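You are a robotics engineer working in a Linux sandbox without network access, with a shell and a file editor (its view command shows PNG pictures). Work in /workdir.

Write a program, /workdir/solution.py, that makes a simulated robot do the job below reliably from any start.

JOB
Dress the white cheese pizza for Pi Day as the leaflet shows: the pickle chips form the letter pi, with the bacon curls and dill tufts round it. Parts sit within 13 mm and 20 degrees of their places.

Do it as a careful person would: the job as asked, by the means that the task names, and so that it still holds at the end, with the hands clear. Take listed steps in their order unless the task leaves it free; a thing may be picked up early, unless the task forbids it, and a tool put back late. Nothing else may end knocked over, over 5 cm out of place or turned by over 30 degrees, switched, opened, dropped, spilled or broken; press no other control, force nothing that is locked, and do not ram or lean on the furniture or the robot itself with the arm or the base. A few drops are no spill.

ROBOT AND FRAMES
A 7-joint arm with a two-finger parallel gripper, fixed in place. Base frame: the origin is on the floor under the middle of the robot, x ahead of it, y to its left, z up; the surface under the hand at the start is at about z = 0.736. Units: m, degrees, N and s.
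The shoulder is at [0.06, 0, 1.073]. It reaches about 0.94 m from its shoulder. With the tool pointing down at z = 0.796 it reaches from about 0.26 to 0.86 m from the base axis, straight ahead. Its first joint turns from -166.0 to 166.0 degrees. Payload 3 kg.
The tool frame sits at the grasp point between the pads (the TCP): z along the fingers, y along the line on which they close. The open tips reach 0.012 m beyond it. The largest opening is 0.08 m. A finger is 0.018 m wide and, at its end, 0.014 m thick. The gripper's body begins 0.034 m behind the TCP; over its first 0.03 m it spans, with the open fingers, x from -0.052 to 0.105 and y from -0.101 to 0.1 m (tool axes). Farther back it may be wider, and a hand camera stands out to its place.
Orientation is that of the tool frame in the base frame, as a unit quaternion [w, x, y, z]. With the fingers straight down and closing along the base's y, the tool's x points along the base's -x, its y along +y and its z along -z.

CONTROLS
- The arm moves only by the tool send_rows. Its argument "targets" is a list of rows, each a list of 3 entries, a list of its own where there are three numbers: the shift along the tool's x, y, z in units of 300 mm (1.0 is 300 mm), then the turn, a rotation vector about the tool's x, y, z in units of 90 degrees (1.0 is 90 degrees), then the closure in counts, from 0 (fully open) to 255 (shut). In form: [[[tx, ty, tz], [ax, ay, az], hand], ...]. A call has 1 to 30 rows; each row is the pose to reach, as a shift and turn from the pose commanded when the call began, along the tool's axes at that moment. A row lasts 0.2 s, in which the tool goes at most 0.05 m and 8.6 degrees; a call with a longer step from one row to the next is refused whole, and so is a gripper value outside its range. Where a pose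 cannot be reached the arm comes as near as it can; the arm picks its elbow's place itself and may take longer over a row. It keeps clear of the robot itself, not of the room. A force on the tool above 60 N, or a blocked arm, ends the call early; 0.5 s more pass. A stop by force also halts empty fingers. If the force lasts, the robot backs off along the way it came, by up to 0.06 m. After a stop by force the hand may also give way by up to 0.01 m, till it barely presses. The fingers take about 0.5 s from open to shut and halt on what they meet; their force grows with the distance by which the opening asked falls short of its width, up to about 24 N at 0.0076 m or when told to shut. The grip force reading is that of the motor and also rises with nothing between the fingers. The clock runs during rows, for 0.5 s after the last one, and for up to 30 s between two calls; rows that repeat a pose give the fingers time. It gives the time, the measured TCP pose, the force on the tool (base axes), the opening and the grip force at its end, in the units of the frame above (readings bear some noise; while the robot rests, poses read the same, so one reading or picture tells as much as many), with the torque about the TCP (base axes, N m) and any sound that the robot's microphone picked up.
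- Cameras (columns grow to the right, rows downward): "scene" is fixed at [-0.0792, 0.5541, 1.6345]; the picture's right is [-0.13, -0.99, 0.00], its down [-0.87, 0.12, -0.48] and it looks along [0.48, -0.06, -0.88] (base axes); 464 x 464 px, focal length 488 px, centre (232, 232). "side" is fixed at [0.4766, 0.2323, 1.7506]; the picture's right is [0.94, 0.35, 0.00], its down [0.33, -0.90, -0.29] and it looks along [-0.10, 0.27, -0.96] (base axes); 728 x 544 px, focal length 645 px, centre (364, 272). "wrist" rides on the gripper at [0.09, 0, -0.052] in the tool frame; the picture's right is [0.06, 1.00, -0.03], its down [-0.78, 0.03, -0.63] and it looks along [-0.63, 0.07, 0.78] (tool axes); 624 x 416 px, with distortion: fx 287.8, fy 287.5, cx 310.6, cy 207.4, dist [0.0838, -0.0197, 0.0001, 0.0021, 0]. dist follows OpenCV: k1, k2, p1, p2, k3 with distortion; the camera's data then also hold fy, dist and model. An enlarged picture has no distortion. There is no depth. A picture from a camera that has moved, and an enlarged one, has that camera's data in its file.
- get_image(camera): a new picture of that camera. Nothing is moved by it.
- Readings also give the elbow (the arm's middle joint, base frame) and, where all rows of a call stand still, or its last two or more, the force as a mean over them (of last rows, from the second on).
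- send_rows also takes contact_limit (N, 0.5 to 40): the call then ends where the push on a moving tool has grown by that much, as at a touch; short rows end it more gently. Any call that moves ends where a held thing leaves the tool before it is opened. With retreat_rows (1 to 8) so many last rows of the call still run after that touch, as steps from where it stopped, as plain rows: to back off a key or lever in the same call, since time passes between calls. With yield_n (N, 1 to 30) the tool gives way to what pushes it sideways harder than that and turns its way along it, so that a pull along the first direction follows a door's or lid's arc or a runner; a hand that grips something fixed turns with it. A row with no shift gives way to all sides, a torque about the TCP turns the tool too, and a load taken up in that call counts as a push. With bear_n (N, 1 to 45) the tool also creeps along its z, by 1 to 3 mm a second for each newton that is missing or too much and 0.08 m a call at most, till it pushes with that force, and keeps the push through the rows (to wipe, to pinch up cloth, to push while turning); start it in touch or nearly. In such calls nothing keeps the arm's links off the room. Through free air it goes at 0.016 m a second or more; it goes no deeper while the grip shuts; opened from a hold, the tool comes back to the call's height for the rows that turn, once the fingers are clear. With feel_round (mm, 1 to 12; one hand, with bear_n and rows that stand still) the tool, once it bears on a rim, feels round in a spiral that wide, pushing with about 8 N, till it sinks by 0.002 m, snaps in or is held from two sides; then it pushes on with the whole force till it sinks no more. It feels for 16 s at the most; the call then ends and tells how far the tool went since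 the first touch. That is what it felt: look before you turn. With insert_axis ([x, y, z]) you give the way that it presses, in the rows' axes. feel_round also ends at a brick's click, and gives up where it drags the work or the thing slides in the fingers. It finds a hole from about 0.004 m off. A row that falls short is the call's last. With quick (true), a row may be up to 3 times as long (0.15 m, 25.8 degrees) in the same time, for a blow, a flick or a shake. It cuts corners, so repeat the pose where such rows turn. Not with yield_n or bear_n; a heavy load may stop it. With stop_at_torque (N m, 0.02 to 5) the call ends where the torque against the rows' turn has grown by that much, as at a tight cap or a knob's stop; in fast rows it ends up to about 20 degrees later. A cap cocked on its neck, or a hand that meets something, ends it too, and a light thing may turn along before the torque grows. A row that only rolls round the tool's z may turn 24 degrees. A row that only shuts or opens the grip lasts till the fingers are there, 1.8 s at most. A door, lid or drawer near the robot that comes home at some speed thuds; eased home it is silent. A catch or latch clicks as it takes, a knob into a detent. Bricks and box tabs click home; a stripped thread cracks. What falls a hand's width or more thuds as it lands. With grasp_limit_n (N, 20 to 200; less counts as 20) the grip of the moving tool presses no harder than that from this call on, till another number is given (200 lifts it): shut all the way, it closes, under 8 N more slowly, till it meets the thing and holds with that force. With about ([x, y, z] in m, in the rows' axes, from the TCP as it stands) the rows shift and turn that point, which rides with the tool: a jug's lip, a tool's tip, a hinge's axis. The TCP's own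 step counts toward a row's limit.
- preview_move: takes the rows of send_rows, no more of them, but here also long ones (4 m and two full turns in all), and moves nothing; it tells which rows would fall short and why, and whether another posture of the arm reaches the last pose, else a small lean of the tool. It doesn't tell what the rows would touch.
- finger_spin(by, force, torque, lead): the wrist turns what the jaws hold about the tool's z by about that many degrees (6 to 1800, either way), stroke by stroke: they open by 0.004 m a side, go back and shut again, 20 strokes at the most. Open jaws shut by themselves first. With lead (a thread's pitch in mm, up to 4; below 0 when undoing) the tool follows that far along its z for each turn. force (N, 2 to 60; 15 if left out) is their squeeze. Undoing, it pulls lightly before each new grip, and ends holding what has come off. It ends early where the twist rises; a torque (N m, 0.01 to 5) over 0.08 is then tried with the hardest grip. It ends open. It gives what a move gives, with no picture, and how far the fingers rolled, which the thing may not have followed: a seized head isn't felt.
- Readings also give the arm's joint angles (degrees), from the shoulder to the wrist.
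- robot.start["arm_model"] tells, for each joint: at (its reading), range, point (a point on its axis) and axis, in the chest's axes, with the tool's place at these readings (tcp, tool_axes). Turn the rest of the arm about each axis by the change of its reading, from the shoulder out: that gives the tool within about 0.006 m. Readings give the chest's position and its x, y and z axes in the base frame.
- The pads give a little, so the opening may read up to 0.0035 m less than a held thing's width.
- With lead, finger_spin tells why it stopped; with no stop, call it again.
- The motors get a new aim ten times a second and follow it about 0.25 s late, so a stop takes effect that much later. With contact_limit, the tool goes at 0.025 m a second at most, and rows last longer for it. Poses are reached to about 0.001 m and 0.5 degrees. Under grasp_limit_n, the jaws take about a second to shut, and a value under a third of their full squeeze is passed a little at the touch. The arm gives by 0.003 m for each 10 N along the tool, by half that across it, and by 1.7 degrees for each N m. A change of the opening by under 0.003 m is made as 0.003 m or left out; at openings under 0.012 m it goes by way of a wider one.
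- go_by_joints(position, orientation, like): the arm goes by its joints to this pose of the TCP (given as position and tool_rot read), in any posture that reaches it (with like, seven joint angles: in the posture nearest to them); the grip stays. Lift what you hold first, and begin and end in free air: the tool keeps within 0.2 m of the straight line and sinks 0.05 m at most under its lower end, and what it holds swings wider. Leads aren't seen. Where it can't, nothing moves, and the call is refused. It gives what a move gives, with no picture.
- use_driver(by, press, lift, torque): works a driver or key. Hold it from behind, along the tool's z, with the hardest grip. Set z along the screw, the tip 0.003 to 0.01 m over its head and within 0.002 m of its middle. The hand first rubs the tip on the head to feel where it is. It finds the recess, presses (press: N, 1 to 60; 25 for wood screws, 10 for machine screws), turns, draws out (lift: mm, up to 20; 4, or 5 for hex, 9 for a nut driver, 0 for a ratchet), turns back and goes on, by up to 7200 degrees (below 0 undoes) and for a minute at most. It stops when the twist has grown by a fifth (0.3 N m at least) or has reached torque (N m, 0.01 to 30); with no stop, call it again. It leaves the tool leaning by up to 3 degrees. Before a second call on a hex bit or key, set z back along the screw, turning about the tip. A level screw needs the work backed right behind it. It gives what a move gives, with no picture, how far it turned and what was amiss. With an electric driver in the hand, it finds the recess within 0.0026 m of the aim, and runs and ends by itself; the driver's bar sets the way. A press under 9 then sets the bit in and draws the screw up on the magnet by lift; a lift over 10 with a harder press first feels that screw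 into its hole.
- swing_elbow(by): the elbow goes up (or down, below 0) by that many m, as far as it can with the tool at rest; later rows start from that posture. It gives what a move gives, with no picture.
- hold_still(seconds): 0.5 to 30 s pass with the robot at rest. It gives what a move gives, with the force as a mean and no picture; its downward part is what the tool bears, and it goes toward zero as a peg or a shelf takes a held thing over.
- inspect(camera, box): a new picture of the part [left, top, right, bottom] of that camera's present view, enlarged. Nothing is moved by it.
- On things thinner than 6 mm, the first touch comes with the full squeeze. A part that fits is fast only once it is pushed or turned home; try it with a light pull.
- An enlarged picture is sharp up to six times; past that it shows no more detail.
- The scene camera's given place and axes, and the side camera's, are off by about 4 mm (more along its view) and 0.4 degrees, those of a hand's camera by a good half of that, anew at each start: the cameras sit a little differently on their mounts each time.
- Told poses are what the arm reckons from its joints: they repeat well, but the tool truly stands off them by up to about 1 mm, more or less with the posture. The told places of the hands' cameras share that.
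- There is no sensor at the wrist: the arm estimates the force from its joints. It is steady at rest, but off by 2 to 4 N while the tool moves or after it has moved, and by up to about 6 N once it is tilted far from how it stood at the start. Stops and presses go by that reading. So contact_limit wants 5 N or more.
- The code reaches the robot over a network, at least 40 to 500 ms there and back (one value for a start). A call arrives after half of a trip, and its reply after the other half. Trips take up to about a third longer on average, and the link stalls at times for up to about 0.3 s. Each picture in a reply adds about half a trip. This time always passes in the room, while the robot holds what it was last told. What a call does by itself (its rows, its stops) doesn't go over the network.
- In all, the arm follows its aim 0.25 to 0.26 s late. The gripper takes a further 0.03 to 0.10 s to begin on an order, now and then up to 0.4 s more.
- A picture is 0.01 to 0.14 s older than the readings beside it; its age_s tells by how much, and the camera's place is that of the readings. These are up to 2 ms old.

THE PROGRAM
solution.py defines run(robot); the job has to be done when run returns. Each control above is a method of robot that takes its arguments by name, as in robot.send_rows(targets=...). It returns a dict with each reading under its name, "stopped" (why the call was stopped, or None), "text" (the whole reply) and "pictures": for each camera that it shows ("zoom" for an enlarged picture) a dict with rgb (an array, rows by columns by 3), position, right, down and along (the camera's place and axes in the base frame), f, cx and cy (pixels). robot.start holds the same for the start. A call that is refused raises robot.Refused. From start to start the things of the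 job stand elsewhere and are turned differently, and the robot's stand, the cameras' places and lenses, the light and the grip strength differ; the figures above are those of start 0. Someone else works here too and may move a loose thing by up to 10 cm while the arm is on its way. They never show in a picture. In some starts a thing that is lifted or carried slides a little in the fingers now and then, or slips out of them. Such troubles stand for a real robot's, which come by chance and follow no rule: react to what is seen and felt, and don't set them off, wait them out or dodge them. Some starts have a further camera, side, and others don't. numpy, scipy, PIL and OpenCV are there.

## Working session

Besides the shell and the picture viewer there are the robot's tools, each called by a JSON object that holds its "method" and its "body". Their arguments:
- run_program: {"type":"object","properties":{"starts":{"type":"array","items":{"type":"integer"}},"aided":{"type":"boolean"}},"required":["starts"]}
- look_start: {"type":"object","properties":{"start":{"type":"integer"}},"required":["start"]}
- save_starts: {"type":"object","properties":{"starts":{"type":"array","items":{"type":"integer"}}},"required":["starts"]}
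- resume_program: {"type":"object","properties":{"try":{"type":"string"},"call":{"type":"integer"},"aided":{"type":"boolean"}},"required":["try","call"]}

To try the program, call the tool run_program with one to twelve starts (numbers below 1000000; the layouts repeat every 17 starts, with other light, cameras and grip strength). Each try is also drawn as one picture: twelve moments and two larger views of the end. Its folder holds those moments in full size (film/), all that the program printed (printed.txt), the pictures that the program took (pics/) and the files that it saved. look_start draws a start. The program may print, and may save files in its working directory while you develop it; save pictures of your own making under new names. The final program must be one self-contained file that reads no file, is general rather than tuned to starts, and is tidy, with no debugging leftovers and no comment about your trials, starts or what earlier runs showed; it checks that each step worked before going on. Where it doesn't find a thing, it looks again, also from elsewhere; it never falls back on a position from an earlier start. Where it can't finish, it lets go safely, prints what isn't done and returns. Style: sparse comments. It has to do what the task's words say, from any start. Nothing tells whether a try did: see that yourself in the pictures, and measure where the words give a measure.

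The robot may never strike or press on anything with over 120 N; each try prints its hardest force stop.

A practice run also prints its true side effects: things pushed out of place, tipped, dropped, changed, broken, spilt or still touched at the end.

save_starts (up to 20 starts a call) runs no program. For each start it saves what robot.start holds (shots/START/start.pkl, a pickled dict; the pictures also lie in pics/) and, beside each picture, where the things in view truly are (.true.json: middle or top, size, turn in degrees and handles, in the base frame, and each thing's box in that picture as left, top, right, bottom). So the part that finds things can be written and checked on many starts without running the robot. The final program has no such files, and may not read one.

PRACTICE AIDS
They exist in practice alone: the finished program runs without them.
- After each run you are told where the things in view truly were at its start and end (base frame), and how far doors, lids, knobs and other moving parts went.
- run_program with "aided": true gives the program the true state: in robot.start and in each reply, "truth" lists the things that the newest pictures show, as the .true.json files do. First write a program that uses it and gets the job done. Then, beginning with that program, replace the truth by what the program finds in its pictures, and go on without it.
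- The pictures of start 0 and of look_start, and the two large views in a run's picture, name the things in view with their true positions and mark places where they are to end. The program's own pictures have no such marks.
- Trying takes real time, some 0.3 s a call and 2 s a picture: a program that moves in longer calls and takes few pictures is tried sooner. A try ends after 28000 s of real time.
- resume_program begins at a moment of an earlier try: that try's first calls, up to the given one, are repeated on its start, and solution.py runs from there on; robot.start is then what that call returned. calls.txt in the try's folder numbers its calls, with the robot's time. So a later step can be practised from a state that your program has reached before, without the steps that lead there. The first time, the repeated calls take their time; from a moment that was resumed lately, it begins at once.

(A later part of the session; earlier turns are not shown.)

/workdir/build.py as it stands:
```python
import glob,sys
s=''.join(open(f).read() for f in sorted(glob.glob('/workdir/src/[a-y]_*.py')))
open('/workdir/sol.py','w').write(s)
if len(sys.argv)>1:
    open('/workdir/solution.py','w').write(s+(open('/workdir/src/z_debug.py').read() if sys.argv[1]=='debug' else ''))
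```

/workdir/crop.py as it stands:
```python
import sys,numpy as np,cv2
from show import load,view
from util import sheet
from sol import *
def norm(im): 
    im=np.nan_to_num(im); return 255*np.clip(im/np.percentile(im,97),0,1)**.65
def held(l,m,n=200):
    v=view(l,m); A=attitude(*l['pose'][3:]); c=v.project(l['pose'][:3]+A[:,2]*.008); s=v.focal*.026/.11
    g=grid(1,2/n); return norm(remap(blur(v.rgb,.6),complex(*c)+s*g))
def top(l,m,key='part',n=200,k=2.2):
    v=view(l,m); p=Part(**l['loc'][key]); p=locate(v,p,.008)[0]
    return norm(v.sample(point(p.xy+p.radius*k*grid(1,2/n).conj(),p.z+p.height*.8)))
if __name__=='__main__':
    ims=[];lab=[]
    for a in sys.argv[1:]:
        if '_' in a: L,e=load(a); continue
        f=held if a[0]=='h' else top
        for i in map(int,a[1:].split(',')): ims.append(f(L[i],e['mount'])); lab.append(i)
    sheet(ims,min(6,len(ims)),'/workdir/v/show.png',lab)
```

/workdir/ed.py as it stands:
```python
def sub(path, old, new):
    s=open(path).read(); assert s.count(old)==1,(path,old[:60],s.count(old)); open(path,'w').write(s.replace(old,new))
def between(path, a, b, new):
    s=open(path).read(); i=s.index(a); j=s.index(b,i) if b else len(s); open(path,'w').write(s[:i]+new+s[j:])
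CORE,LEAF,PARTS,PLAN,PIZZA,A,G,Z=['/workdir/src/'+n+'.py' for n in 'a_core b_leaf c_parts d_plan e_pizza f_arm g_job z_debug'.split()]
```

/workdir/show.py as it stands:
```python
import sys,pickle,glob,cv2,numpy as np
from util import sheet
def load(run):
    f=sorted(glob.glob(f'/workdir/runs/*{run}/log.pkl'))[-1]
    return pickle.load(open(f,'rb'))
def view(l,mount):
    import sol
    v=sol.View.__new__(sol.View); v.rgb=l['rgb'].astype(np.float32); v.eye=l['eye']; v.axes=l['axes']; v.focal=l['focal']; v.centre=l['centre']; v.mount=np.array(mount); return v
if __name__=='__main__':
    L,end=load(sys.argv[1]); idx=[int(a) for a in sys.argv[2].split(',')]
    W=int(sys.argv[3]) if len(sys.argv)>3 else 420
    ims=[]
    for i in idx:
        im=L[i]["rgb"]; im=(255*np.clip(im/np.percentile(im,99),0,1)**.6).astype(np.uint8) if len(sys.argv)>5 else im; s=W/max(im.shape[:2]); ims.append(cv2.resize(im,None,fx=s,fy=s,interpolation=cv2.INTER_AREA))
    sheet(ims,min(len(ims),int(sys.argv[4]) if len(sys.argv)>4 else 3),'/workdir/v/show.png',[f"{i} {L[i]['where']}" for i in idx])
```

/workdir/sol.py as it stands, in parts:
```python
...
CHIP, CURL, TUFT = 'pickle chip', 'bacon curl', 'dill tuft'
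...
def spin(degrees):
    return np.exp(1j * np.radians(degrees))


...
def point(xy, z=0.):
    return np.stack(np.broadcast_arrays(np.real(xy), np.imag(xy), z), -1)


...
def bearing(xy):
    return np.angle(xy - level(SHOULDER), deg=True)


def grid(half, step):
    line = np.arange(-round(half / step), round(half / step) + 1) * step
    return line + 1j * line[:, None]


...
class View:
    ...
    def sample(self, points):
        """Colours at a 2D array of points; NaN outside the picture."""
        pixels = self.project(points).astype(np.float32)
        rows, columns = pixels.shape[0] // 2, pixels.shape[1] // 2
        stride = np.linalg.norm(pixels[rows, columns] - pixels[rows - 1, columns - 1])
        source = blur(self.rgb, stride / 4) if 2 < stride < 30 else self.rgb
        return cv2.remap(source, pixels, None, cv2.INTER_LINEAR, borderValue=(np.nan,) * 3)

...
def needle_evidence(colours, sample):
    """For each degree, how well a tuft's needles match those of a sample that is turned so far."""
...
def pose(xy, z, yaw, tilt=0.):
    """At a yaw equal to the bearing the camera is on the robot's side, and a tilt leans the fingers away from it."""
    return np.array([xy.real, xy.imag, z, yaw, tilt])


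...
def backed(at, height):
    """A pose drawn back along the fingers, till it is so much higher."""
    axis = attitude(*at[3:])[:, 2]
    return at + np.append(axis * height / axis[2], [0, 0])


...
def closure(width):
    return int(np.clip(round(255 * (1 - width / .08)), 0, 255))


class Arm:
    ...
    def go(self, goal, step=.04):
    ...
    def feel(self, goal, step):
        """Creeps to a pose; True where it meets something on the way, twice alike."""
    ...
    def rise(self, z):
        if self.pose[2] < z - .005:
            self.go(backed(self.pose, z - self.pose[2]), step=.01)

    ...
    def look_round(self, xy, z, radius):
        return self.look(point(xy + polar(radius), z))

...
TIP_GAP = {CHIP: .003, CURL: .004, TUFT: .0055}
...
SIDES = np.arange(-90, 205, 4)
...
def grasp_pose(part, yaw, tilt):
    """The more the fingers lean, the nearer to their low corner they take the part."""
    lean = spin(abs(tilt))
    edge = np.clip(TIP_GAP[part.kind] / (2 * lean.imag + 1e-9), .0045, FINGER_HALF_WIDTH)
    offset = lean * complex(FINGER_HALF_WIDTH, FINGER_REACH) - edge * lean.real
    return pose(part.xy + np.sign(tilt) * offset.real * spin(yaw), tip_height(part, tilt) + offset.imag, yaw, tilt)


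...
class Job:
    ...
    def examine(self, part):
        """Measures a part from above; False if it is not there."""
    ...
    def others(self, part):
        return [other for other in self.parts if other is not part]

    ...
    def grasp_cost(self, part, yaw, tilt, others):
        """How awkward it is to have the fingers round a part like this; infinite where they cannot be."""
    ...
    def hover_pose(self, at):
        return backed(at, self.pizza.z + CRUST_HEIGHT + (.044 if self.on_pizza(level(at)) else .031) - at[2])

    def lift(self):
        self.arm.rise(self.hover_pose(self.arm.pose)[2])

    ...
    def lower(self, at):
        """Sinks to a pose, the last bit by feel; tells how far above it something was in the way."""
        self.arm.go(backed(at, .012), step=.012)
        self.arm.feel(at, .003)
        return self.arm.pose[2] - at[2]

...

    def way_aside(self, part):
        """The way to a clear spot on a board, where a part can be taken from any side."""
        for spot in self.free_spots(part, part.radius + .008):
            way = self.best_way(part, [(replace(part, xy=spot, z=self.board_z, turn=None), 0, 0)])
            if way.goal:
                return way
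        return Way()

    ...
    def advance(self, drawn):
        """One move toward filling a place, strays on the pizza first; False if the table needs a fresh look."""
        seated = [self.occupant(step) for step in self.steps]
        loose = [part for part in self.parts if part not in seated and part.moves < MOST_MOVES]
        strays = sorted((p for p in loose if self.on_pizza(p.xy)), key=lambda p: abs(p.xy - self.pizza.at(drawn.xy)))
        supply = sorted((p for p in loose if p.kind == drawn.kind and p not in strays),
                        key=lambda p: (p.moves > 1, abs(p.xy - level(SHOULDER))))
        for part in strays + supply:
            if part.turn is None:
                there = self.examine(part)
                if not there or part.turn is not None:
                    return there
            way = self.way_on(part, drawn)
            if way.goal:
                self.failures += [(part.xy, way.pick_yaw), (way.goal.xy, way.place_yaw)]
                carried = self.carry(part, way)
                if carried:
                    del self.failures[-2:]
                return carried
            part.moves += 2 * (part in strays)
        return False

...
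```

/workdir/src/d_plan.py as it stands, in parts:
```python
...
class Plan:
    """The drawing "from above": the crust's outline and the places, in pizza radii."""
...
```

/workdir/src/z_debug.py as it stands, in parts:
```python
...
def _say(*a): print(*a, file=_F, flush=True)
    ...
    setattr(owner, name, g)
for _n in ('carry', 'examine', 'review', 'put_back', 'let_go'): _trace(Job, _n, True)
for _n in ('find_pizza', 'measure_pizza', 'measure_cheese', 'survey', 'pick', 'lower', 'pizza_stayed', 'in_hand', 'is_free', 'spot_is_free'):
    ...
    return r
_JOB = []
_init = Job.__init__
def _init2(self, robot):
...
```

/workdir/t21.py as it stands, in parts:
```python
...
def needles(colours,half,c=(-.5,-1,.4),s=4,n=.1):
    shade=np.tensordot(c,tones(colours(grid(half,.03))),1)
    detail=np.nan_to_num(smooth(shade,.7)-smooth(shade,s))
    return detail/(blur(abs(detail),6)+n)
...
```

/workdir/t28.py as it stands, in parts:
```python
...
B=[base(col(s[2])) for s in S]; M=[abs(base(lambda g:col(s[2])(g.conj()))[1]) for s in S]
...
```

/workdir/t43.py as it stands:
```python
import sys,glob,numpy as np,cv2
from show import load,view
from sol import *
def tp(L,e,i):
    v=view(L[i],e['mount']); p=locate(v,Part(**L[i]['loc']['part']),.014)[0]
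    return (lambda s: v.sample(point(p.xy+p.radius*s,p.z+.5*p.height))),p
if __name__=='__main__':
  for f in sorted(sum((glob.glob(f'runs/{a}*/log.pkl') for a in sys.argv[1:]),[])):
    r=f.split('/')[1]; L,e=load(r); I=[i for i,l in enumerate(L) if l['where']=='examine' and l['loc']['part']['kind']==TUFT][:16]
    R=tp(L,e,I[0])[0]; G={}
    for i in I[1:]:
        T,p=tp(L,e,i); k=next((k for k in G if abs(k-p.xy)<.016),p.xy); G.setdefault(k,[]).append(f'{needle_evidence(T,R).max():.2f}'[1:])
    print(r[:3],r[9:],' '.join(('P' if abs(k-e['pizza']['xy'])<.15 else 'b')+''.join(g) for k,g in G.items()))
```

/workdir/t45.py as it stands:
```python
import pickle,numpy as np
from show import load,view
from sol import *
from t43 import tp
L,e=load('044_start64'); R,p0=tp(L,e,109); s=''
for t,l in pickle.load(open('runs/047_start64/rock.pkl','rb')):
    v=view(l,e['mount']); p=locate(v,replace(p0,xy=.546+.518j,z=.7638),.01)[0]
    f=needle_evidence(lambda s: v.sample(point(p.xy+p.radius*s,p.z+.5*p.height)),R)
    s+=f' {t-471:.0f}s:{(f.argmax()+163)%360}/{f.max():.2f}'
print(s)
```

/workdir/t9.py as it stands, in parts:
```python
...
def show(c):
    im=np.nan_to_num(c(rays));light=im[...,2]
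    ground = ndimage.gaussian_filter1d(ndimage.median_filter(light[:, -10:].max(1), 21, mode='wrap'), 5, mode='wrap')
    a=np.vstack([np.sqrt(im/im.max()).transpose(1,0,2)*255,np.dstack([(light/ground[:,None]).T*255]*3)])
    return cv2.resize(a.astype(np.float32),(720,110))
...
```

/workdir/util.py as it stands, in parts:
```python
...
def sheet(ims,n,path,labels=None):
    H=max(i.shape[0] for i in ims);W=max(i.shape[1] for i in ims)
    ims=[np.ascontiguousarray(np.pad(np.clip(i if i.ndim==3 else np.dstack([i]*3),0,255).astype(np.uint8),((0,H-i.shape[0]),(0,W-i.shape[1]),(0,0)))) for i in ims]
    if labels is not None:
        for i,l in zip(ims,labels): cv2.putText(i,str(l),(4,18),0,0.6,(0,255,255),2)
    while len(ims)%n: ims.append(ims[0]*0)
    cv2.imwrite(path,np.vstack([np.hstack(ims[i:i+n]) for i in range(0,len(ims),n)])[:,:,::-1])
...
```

```bash
cd /workdir && cat > t46.py <<'E'
import pickle,glob,numpy as np,cv2
from show import load,view
from util import sheet
from crop import norm
from sol import *
from t43 import tp
A=[];B=[];la=[];lb=[]
def pic(v,p,turn):
    im=np.ascontiguousarray(norm(v.sample(point(p.xy+p.radius*grid(1.6,1.6/112)*spin(turn),p.z+.5*p.height))).astype(np.uint8)); cv2.drawMarker(im,(112,112),(255,0,0),0,10); return im
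for r in ('040_start35','040_start41','041_start42','041_start44','044_start10'):
    L,e=load(r); I=[i for i,l in enumerate(L) if l['where']=='examine' and l['loc']['part']['kind']==TUFT]; R=tp(L,e,I[0])[0]
    i=next(i for i in I if needle_evidence(tp(L,e,i)[0],R).max()<.45); p=tp(L,e,i)[1]
    k=next(k for k in I if k>i and abs(L[k]['loc']['part']['xy']-p.xy)<.015)
    A.append(pic(view(L[i],e['mount']),p,e['pizza']['turn'])); B.append(pic(view(L[k],e['mount']),p,e['pizza']['turn'])); la.append(f"{r[-2:]} {i} y{L[i]['pose'][3]:.0f}"); lb.append(f"{k} y{L[k]['pose'][3]:.0f}")
L,e=load('044_start64'); p=tp(L,e,114)[1]
A.append(pic(view(L[114],e['mount']),p,325)); B.append(pic(view(pickle.load(open('runs/047_start64/rock.pkl','rb'))[-1][1],e['mount']),p,325)); la.append('64 114'); lb.append('77s')
sheet(A+B,6,'v/show.png',la+lb)
E
python t46.py
```

```text
(no output)
```

View /workdir/v/show.png

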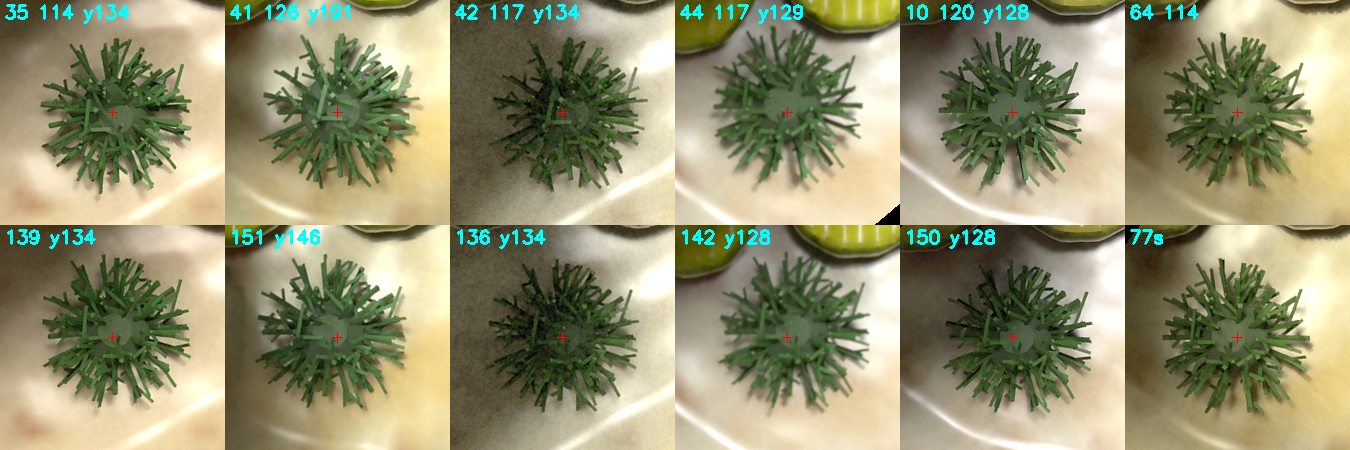

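```bash
cd /workdir && cp sol.py solution.py; cat >> solution.py <<'E'
import pickle
def run(robot):
    r0 = dict(robot.hold_still(seconds=.5)); r0['pictures'] = robot.get_image(camera='wrist')['pictures']; robot.start = r0
    a = Arm(robot); out = []; home = a.pose.copy()
    def snap():
        a.go(home); v = a.look_round(.546+.518j, .764, .03)
        out.append((a.reply['clock'], dict(rgb=v.rgb.astype(np.uint8), eye=v.eye, axes=v.axes, focal=v.focal, centre=v.centre)))
    for k in range(10):
        a.go(home + [-.01 * k, -.02 * k, .02, -10 * k - 10, 0], step=.02); snap()
    for z in (.013, .0115, .010):
        a.hand = 240; at = pose(.546+.518j, .7638 + .012 + z, 190)
        a.go(backed(at, .03)); print(a.feel(at, .002), a.reply['contact_force'], a.pose - at); a.rise(.85); a.hand = 0; snap()
    pickle.dump(out, open('rock.pkl', 'wb'))
E
```

```text
(no output)
```

{"method": "resume_program", "body": {"try": "044_start64", "call": 328}}

```text
start 64: the program ran to its end; ended at 555 s after 51 calls; force stops 0; side effects: none; picture: runs/048_start64/film.png
truly, at the start (base frame, m): pickle chip middle [0.293, 0.513, 0.747], turned -50.0 degrees; pickle chip middle [0.259, 0.558, 0.747], turned -98.0 degrees; pickle chip middle [0.229, 0.603, 0.747], turned 142.0 degrees; pickle chip middle [0.201, 0.648, 0.747], turned -151.0 degrees; pickle chip middle [0.339, 0.546, 0.747], turned 87.0 degrees; pickle chip middle [0.307, 0.589, 0.747], turned -58.0 degrees; pickle chip middle [0.275, 0.634, 0.747], turned -36.0 degrees; pickle chip middle [0.246, 0.682, 0.747], turned 147.0 degrees; pickle chip middle [0.385, 0.576, 0.747], turned -154.0 degrees; pickle chip middle [0.355, 0.621, 0.747], turned 131.0 degrees; pickle chip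 middle [0.321, 0.665, 0.747], turned -55.0 degrees; pickle chip middle [0.29, 0.711, 0.747], turned -119.0 degrees; pickle chip middle [0.43, 0.606, 0.747], turned 178.0 degrees; bacon curl middle [0.64, 0.197, 0.75], turned 118.0 degrees; bacon curl middle [0.695, 0.235, 0.75], turned -31.0 degrees; bacon curl middle [0.728, 0.28, 0.75], turned -136.0 degrees
truly, at the end (base frame, m): pickle chip middle [0.478, 0.493, 0.769], turned -32.0 degrees; pickle chip middle [0.514, 0.501, 0.769], turned 149.0 degrees; pickle chip middle [0.535, 0.362, 0.769], turned 147.0 degrees; pickle chip middle [0.591, 0.445, 0.769], turned 146.0 degrees; pickle chip middle [0.555, 0.336, 0.769], turned 143.0 degrees; pickle chip middle [0.538, 0.482, 0.769], turned -34.0 degrees; pickle chip middle [0.565, 0.464, 0.769], turned -35.0 degrees; pickle chip middle [0.551, 0.393, 0.769], turned 147.0 degrees; pickle chip middle [0.618, 0.426, 0.769], turned 147.0 degrees; pickle chip middle [0.569, 0.419, 0.769], turned 147.0 degrees; pickle chip middle [0.475, 0.406, 0.769], turned -35.0 degrees; pickle chip middle [0.521, 0.453, 0.769], turned 147.0 degrees; pickle chip middle [0.5, 0.427, 0.769], turned 147.0 degrees; bacon curl middle [0.593, 0.359, 0.772], turned -37.0 degrees; bacon curl middle [0.457, 0.436, 0.772], turned -37.0 degrees; bacon curl middle [0.588, 0.496, 0.772], turned -47.0 degrees
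False [0.4, 0.9, 2.0] [ 0.0006      0.0004      0.0008      0.09822009 -0.12424692]
True [0.0, -0.5, 0.7] [0.0008     0.         0.0027     0.09859107 0.08390035]
True [0.0, -0.4, 0.8] [-1.00000000e-04  1.00000000e-04  3.90000000e-03  9.82927411e-02
  2.01728756e-02]
```

```bash
cd /workdir && sed -i 's/047_/048_/' t45.py && python t45.py
```

```text
 6s:241/0.37 10s:189/0.37 13s:241/0.37 17s:241/0.37 21s:241/0.36 26s:189/0.37 32s:189/0.36 38s:241/0.37 45s:241/0.38 52s:241/0.36 60s:326/0.63 72s:326/0.63 84s:326/0.62
```

```bash
cd /workdir && python - <<'E'
from ed import *
sub(G,'''    def way_aside(self, part):''','''    def settle(self, tuft):
        """Taps a tuft on its top, as it may have come to lean on its needles."""
        top = replace(tuft, z=tuft.z + tuft.height + .0008 - TIP_GAP[TUFT], radius=.0025)
        cost, yaw = min((self.grasp_cost(top, yaw, 0, self.others(tuft)), yaw) for yaw in bearing(tuft.xy) + SIDES)
        if cost < np.inf:
            at = grasp_pose(top, yaw, 0)
            self.arm.hand = closure(2 * top.radius)
            self.arm.go(self.hover_pose(at))
            self.lower(at)
            self.lift()

    def way_aside(self, part):''')
sub(G,'''                there = self.examine(part)
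                if not there''','''                there = self.examine(part)
                if there and part.turn is None and part.kind == TUFT:
                    self.settle(part)
                    there = self.examine(part)
                if not there''')
sub(Z,"'put_back', 'let_go')","'put_back', 'let_go', 'settle')")
sub(Z,"_JOB = []\n",'''_te = Plan.turn_evidence
def _te2(self, kind, colours):
    r = _te(self, kind, colours)
    if kind == TUFT: _say(f'    fringe {r[0].max():.2f}@{r[0].argmax()}/{r[1].max():.2f}')
    return r
Plan.turn_evidence = _te2
_ne = needle_evidence
def needle_evidence(a, b):
    r = _ne(a, b); _say(f'    n{r.max():.2f}@{r.argmax()}'); return r
_JOB = []
''')
E
python build.py; python build.py debug; sed -n 1,70p src/d_plan.py
```

```text
PLAN_PANEL = (.82, .21)
STEP_ICONS = ((.623, .854), (.946, .854), (.303, .41))
NOTCH_PAST_END = 7


def read_order(view, page):
    """The kinds in the order of the icons on the leaflet's steps."""
    colours = [view.sample(page.at(page.share(*icon) + grid(.005, .001))).mean((0, 1)) for icon in STEP_ICONS]
    curl = tones(np.array(colours))[1].argmax()
    chip = max(set(range(3)) - {curl}, key=lambda i: colours[i][1])
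    return [CURL if i == curl else CHIP if i == chip else TUFT for i in range(3)]


class Plan:
    """The drawing "from above": the crust's outline and the places, in pizza radii."""

    def __init__(self, view, page):
        self.view, self.page = view, page
        self.centre, self.scale = page.share(*PLAN_PANEL), page.size.real / 8
        spots = grid(1.3, .01)
        yellow = blur(np.nan_to_num(tones(self.colours(spots))[2]), 1.5)
        paper, dough = np.median(yellow[abs(abs(spots) - 1.2) < .05]), np.median(yellow[abs(spots) < .8])
        drawn = ndimage.binary_fill_holes(yellow > .6 * paper + .4 * dough)
        discs = [b for b in blobs(opened(drawn, 10), 2e4, 4.5e4) if b[len(b) // 2, len(b) // 2]]
        if not discs:
            raise Trouble('no plan was found on the leaflet')
        self.centre += self.scale * spots[discs[0]].mean()
        self.scale *= .01 * np.sqrt(discs[0].sum() / np.pi)

        rays = polar(np.linspace(.93, 1.07, 100))
        rise = ndimage.gaussian_filter(self.colours(rays)[..., 2], (.5, 3), order=(0, 1), mode=('wrap', 'nearest'))
        rim = ndimage.median_filter(abs(rays[0])[np.nan_to_num(rise).argmax(1)], 3, mode='wrap')
        self.outline = ndimage.gaussian_filter1d(rim / rim.mean(), .7, mode='wrap')
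        self.scale *= rim.mean()
        self.places = self.read_places()
        if {p.kind for p in self.places} != set(KINDS):
            raise Trouble('the plan on the leaflet could not be read')
        self.ridges = sum(map(ridge_evidence, self.glyphs(CHIP))).argmax()
        rims = {kind: np.mean([fringe(glyph, (-1, 0, 0)) for glyph in self.glyphs(kind)], 0) for kind in (CURL, TUFT)}
        self.notch = np.fft.irfft(1j * rims[CURL], 360).argmin() - NOTCH_PAST_END
        self.fringe, self.first_tuft = rims[TUFT], None

    def colours(self, spots):
        return self.view.sample(self.page.at(self.centre + self.scale * spots))

    def read_places(self):
        step = .003
        spots = grid(.8, step)
        rgb = blur(np.nan_to_num(self.colours(spots)), 1)
        dough = np.median(rgb[abs(spots) < .8], 0)
        yellow = tones(rgb / dough * 150)[2]
        ink = ndimage.binary_fill_holes(rgb[..., 0] < .75 * dough[0]) & (abs(spots) < .8)
        depth = blur(ndimage.distance_transform_edt(ink), 1) * step
        places, cores = [], {}
        for peak in peaks(depth, 20, .045):
            reach = abs(spots - spots[peak]) / depth[peak]
            green = np.median(yellow[reach < .7]) > .05
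            body = ink & (reach < (1.06 if green else 1.45))
            places.append(Part(CHIP, spots[body].mean(), 0, step * np.sqrt(body.sum() / np.pi)))
            if not green:
                cores[places[-1]] = rgb[abs(reach - .4) < .1].mean() / rgb[abs(reach - .7) < .12].mean()
        # Both dark glyphs are rings; the tuft's has the paler core.
        for place, core in cores.items():
            place.kind = TUFT if 2 * core > min(cores.values()) + max(cores.values()) else CURL
        return places

    def glyphs(self, kind):
        return [lambda spots, p=p: self.colours(p.xy + p.radius * spots) for p in self.places if p.kind == kind]
```

{"method": "run_program", "body": {"starts": [60,64,65,66,67,69], "aided": true}}

```text
start 60: the program ran to its end; ended at 647 s after 439 calls; force stops 0; side effects: none; picture: runs/049_start60/film.png
truly, at the start (base frame, m): pickle chip middle [0.283, 0.511, 0.751], turned -41.0 degrees; pickle chip middle [0.243, 0.55, 0.751], turned -89.0 degrees; pickle chip middle [0.207, 0.588, 0.751], turned 151.0 degrees; pickle chip middle [0.173, 0.628, 0.751], turned -142.0 degrees; pickle chip middle [0.323, 0.55, 0.751], turned 96.0 degrees; pickle chip middle [0.285, 0.586, 0.751], turned -49.0 degrees; pickle chip middle [0.247, 0.625, 0.751], turned -27.0 degrees; pickle chip middle [0.212, 0.668, 0.751], turned 156.0 degrees; pickle chip middle [0.363, 0.586, 0.751], turned -145.0 degrees; pickle chip middle [0.327, 0.625, 0.751], turned 140.0 degrees; pickle chip middle [0.287, 0.663, 0.751], turned -46.0 degrees; pickle chip middle [0.25, 0.703, 0.751], turned -110.0 degrees; pickle chip middle [0.402, 0.622, 0.751], turned -173.0 degrees; bacon curl middle [0.751, 0.191, 0.753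], turned 19.0 degrees; bacon curl middle [0.778, 0.285, 0.753], turned 137.0 degrees; bacon curl middle [0.773, 0.324, 0.753], turned -8.0 degrees
truly, at the end (base frame, m): pickle chip middle [0.636, 0.505, 0.77], turned -110.0 degrees; pickle chip middle [0.65, 0.478, 0.77], turned -107.0 degrees; pickle chip middle [0.521, 0.399, 0.77], turned 69.0 degrees; pickle chip middle [0.584, 0.468, 0.77], turned -107.0 degrees; pickle chip middle [0.541, 0.425, 0.77], turned 73.0 degrees; pickle chip middle [0.561, 0.484, 0.77], turned -109.0 degrees; pickle chip middle [0.621, 0.394, 0.77], turned -110.0 degrees; pickle chip middle [0.642, 0.451, 0.77], turned 71.0 degrees; pickle chip middle [0.632, 0.422, 0.77], turned -107.0 degrees; pickle chip middle [0.595, 0.407, 0.77], turned 72.0 degrees; pickle chip middle [0.612, 0.367, 0.77], turned -107.0 degrees; pickle chip middle [0.568, 0.416, 0.77], turned -108.0 degrees; pickle chip middle [0.613, 0.457, 0.77], turned -107.0 degrees; bacon curl middle [0.552, 0.367, 0.772], turned -108.0 degrees; bacon curl middle [0.666, 0.409, 0.772], turned -109.0 degrees; bacon curl middle [0.583, 0.508, 0.772], turned -108.0 degrees
The pizza is dressed.

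start 64: the program ran to its end; ended at 579 s after 409 calls; force stops 0; side effects: none; picture: runs/049_start64/film.png
truly, at the start (base frame, m): pickle chip middle [0.293, 0.513, 0.747], turned -50.0 degrees; pickle chip middle [0.259, 0.558, 0.747], turned -98.0 degrees; pickle chip middle [0.229, 0.603, 0.747], turned 142.0 degrees; pickle chip middle [0.201, 0.648, 0.747], turned -151.0 degrees; pickle chip middle [0.339, 0.546, 0.747], turned 87.0 degrees; pickle chip middle [0.307, 0.589, 0.747], turned -58.0 degrees; pickle chip middle [0.275, 0.634, 0.747], turned -36.0 degrees; pickle chip middle [0.246, 0.682, 0.747], turned 147.0 degrees; pickle chip middle [0.385, 0.576, 0.747], turned -154.0 degrees; pickle chip middle [0.355, 0.621, 0.747], turned 131.0 degrees; pickle chip middle [0.321, 0.665, 0.747], turned -55.0 degrees; pickle chip middle [0.29, 0.711, 0.747], turned -119.0 degrees; pickle chip middle [0.43, 0.606, 0.747], turned 178.0 degrees; bacon curl middle [0.64, 0.197, 0.75], turned 118.0 degrees; bacon curl middle [0.695, 0.235, 0.75], turned -31.0 degrees; bacon curl middle [0.728, 0.28, 0.75], turned -136.0 degrees
truly, at the end (base frame, m): pickle chip middle [0.478, 0.491, 0.769], turned -31.0 degrees; pickle chip middle [0.514, 0.501, 0.769], turned 149.0 degrees; pickle chip middle [0.536, 0.363, 0.769], turned 145.0 degrees; pickle chip middle [0.591, 0.445, 0.769], turned 146.0 degrees; pickle chip middle [0.554, 0.336, 0.769], turned 143.0 degrees; pickle chip middle [0.539, 0.482, 0.769], turned -34.0 degrees; pickle chip middle [0.563, 0.463, 0.769], turned -35.0 degrees; pickle chip middle [0.551, 0.393, 0.769], turned 146.0 degrees; pickle chip middle [0.619, 0.426, 0.769], turned 147.0 degrees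; pickle chip middle [0.569, 0.419, 0.769], turned 147.0 degrees; pickle chip middle [0.477, 0.406, 0.769], turned -35.0 degrees; pickle chip middle [0.521, 0.454, 0.769], turned 147.0 degrees; pickle chip middle [0.5, 0.428, 0.769], turned 148.0 degrees; bacon curl middle [0.592, 0.359, 0.772], turned -36.0 degrees; bacon curl middle [0.456, 0.437, 0.772], turned -35.0 degrees; bacon curl middle [0.588, 0.495, 0.772], turned -36.0 degrees
The pizza is dressed.

start 65: the program ran to its end; ended at 630 s after 400 calls; force stops 0; side effects: none; picture: runs/049_start65/film.png
truly, at the start (base frame, m): pickle chip middle [0.257, 0.559, 0.746], turned -33.0 degrees; pickle chip middle [0.209, 0.594, 0.746], turned -81.0 degrees; pickle chip middle [0.165, 0.629, 0.746], turned 159.0 degrees; pickle chip middle [0.124, 0.665, 0.746], turned -134.0 degrees; pickle chip middle [0.293, 0.606, 0.746], turned 105.0 degrees; pickle chip middle [0.248, 0.639, 0.746], turned -41.0 degrees; pickle chip middle [0.202, 0.674, 0.746], turned -19.0 degrees; pickle chip middle [0.158, 0.713, 0.746], turned 165.0 degrees; pickle chip middle [0.33, 0.65, 0.746], turned -137.0 degrees; pickle chip middle [0.286, 0.685, 0.746], turned 148.0 degrees; pickle chip middle [0.238, 0.719, 0.746], turned -37.0 degrees; pickle chip middle [0.193, 0.756, 0.746], turned -102.0 degrees; pickle chip middle [0.365, 0.694, 0.746], turned -165.0 degrees; bacon curl middle [0.679, 0.333, 0.747], turned 24.0 degrees; bacon curl middle [0.714, 0.401, 0.747], turned 95.0 degrees; bacon curl middle [0.799, 0.419, 0.747], turned 108.0 degrees
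truly, at the end (base frame, m): pickle chip middle [0.459, 0.596, 0.765], turned -51.0 degrees; pickle chip middle [0.493, 0.595, 0.765], turned -50.0 degrees; pickle chip middle [0.483, 0.442, 0.765], turned 126.0 degrees; pickle chip middle [0.434, 0.522, 0.765], turned 131.0 degrees; pickle chip middle [0.473, 0.469, 0.765], turned 130.0 degrees; pickle chip middle [0.46, 0.534, 0.765], turned -51.0 degrees; pickle chip middle [0.508, 0.57, 0.765], turned -50.0 degrees; pickle chip middle [0.562, 0.502, 0.765], turned 132.0 degrees; pickle chip middle [0.542, 0.525, 0.765], turned 132.0 degrees; pickle chip middle [0.525, 0.549, 0.765], turned 128.0 degrees; pickle chip middle [0.485, 0.551, 0.765], turned -50.0 degrees; pickle chip middle [0.495, 0.491, 0.765], turned -49.0 degrees; pickle chip middle [0.517, 0.509, 0.765], turned 131.0 degrees; bacon curl middle [0.526, 0.45, 0.767], turned -54.0 degrees; bacon curl middle [0.556, 0.569, 0.767], turned -53.0 degrees; bacon curl middle [0.426, 0.555, 0.767], turned -57.0 degrees
The pizza is dressed.

start 66: the program ran to its end; ended at 700 s after 422 calls; force stops 0; side effects: none; picture: runs/049_start66/film.png
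truly, at the start (base frame, m): pickle chip middle [0.266, 0.567, 0.747], turned -45.0 degrees; pickle chip middle [0.224, 0.613, 0.747], turned -93.0 degrees; pickle chip middle [0.187, 0.659, 0.747], turned 147.0 degrees; pickle chip middle [0.152, 0.705, 0.747], turned -146.0 degrees; pickle chip middle [0.313, 0.607, 0.747], turned 92.0 degrees; pickle chip middle [0.274, 0.651, 0.747], turned -53.0 degrees; pickle chip middle [0.235, 0.697, 0.747], turned -31.0 degrees; pickle chip middle [0.198, 0.747, 0.747], turned 152.0 degrees; pickle chip middle [0.36, 0.645, 0.747], turned -149.0 degrees; pickle chip middle [0.323, 0.69, 0.747], turned 136.0 degrees; pickle chip middle [0.282, 0.735, 0.747], turned -50.0 degrees; pickle chip middle [0.244, 0.783, 0.747], turned -114.0 degrees; pickle chip middle [0.406, 0.681, 0.747], turned -177.0 degrees; bacon curl middle [0.665, 0.292, 0.748], turned -70.0 degrees; bacon curl middle [0.717, 0.298, 0.748], turned -42.0 degrees; bacon curl middle [0.798, 0.329, 0.748], turned -75.0 degrees
truly, at the end (base frame, m): pickle chip middle [0.466, 0.483, 0.766], turned -3.0 degrees; pickle chip middle [0.485, 0.505, 0.766], turned 176.0 degrees; pickle chip middle [0.564, 0.408, 0.766], turned 177.0 degrees; pickle chip middle [0.574, 0.497, 0.766], turned 178.0 degrees; pickle chip middle [0.596, 0.397, 0.766], turned 175.0 degrees; pickle chip middle [0.515, 0.501, 0.766], turned -2.0 degrees; pickle chip middle [0.545, 0.5, 0.766], turned -3.0 degrees; pickle chip middle [0.504, 0.414, 0.766], turned 178.0 degrees; pickle chip middle [0.604, 0.494, 0.766], turned 177.0 degrees; pickle chip middle [0.512, 0.441, 0.766], turned 177.0 degrees; pickle chip middle [0.516, 0.471, 0.766], turned -4.0 degrees; pickle chip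 middle [0.566, 0.438, 0.766], turned 177.0 degrees; pickle chip middle [0.568, 0.467, 0.766], turned 177.0 degrees; bacon curl middle [0.619, 0.435, 0.768], turned -3.0 degrees; bacon curl middle [0.474, 0.428, 0.768], turned -3.0 degrees; bacon curl middle [0.548, 0.534, 0.768], turned -8.0 degrees
The pizza is dressed.

start 67: the program ran to its end; ended at 836 s after 605 calls; force stops 0; side effects: pi bacon broken; picture: runs/049_start67/film.png
truly, at the start (base frame, m): pickle chip middle [0.238, 0.563, 0.745], turned -24.0 degrees; pickle chip middle [0.189, 0.588, 0.745], turned -72.0 degrees; pickle chip middle [0.144, 0.614, 0.745], turned 168.0 degrees; pickle chip middle [0.101, 0.641, 0.745], turned -126.0 degrees; pickle chip middle [0.264, 0.61, 0.745], turned 113.0 degrees; pickle chip middle [0.219, 0.634, 0.745], turned -32.0 degrees; pickle chip middle [0.172, 0.66, 0.745], turned -10.0 degrees; pickle chip middle [0.126, 0.69, 0.745], turned 173.0 degrees; pickle chip middle [0.292, 0.656, 0.745], turned -128.0 degrees; pickle chip middle [0.247, 0.682, 0.745], turned 157.0 degrees; pickle chip middle [0.198, 0.706, 0.745], turned -29.0 degrees; pickle chip middle [0.152, 0.734, 0.745], turned -93.0 degrees; pickle chip middle [0.318, 0.701, 0.745], turned -156.0 degrees; bacon curl middle [0.622, 0.307, 0.748], turned 3.0 degrees; bacon curl middle [0.659, 0.348, 0.748], turned -53.0 degrees; bacon curl middle [0.731, 0.418, 0.748], turned 8.0 degrees
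truly, at the end (base frame, m): pickle chip middle [0.42, 0.539, 0.766], turned -6.0 degrees; pickle chip middle [0.445, 0.565, 0.766], turned -5.0 degrees; pickle chip middle [0.554, 0.44, 0.766], turned 170.0 degrees; pickle chip middle [0.527, 0.454, 0.766], turned 173.0 degrees; pickle chip middle [0.473, 0.557, 0.766], turned 174.0 degrees; pickle chip middle [0.537, 0.551, 0.766], turned -7.0 degrees; pickle chip middle [0.57, 0.546, 0.766], turned -6.0 degrees; pickle chip middle [0.506, 0.554, 0.766], turned 175.0 degrees; pickle chip middle [0.467, 0.495, 0.766], turned 174.0 degrees; pickle chip middle [0.457, 0.464, 0.766], turned 175.0 degrees; pickle chip middle [0.531, 0.518, 0.766], turned -6.0 degrees; pickle chip middle [0.526, 0.486, 0.766], turned 174.0 degrees; pickle chip middle [0.472, 0.525, 0.766], turned 175.0 degrees; bacon curl middle [0.579, 0.477, 0.769], turned -11.0 degrees; bacon curl middle [0.425, 0.482, 0.769], turned -5.0 degrees; bacon curl middle [0.61, 0.313, 0.748], turned -1.0 degrees
Stopped, as some parts could not be put right. Not done: 1 x bacon curl, 3 x dill tuft.

start 69: the program ran to its end; ended at 96 s after 59 calls; force stops 0; side effects: none; picture: runs/049_start69/film.png
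truly, at the start (base frame, m): pickle chip middle [0.249, 0.598, 0.759], turned -31.0 degrees; pickle chip middle [0.204, 0.628, 0.759], turned -78.0 degrees; pickle chip middle [0.161, 0.659, 0.759], turned 161.0 degrees; pickle chip middle [0.122, 0.691, 0.759], turned -132.0 degrees; pickle chip middle [0.281, 0.643, 0.759], turned 107.0 degrees; pickle chip middle [0.238, 0.671, 0.759], turned -39.0 degrees; pickle chip middle [0.194, 0.702, 0.759], turned -16.0 degrees; pickle chip middle [0.152, 0.737, 0.759], turned 167.0 degrees; pickle chip middle [0.313, 0.685, 0.759], turned -135.0 degrees; pickle chip middle [0.271, 0.716, 0.759], turned 150.0 degrees; pickle chip middle [0.226, 0.745, 0.759], turned -35.0 degrees; pickle chip middle [0.183, 0.778, 0.759], turned -99.0 degrees; pickle chip middle [0.344, 0.727, 0.759], turned -163.0 degrees; bacon curl middle [0.595, 0.25, 0.762], turned -27.0 degrees; bacon curl middle [0.635, 0.25, 0.762], turned -61.0 degrees; bacon curl middle [0.705, 0.317, 0.762], turned 167.0 degrees
truly, at the end (base frame, m): pickle chip middle [0.249, 0.598, 0.759], turned -31.0 degrees; pickle chip middle [0.204, 0.628, 0.759], turned -78.0 degrees; pickle chip middle [0.161, 0.659, 0.759], turned 161.0 degrees; pickle chip middle [0.122, 0.691, 0.759], turned -132.0 degrees; pickle chip middle [0.281, 0.643, 0.759], turned 107.0 degrees; pickle chip middle [0.238, 0.671, 0.759], turned -39.0 degrees; pickle chip middle [0.194, 0.702, 0.759], turned -16.0 degrees; pickle chip middle [0.152, 0.737, 0.759], turned 167.0 degrees; pickle chip middle [0.313, 0.685, 0.759], turned -135.0 degrees; pickle chip middle [0.271, 0.716, 0.759], turned 150.0 degrees; pickle chip middle [0.226, 0.745, 0.759], turned -35.0 degrees; pickle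 chip middle [0.183, 0.778, 0.759], turned -99.0 degrees; pickle chip middle [0.344, 0.727, 0.759], turned -163.0 degrees; bacon curl middle [0.595, 0.25, 0.762], turned -27.0 degrees; bacon curl middle [0.635, 0.25, 0.762], turned -61.0 degrees; bacon curl middle [0.705, 0.317, 0.762], turned 167.0 degrees
Stopped, as the pickle chips were not found on a board. Not done: all toppings.
```

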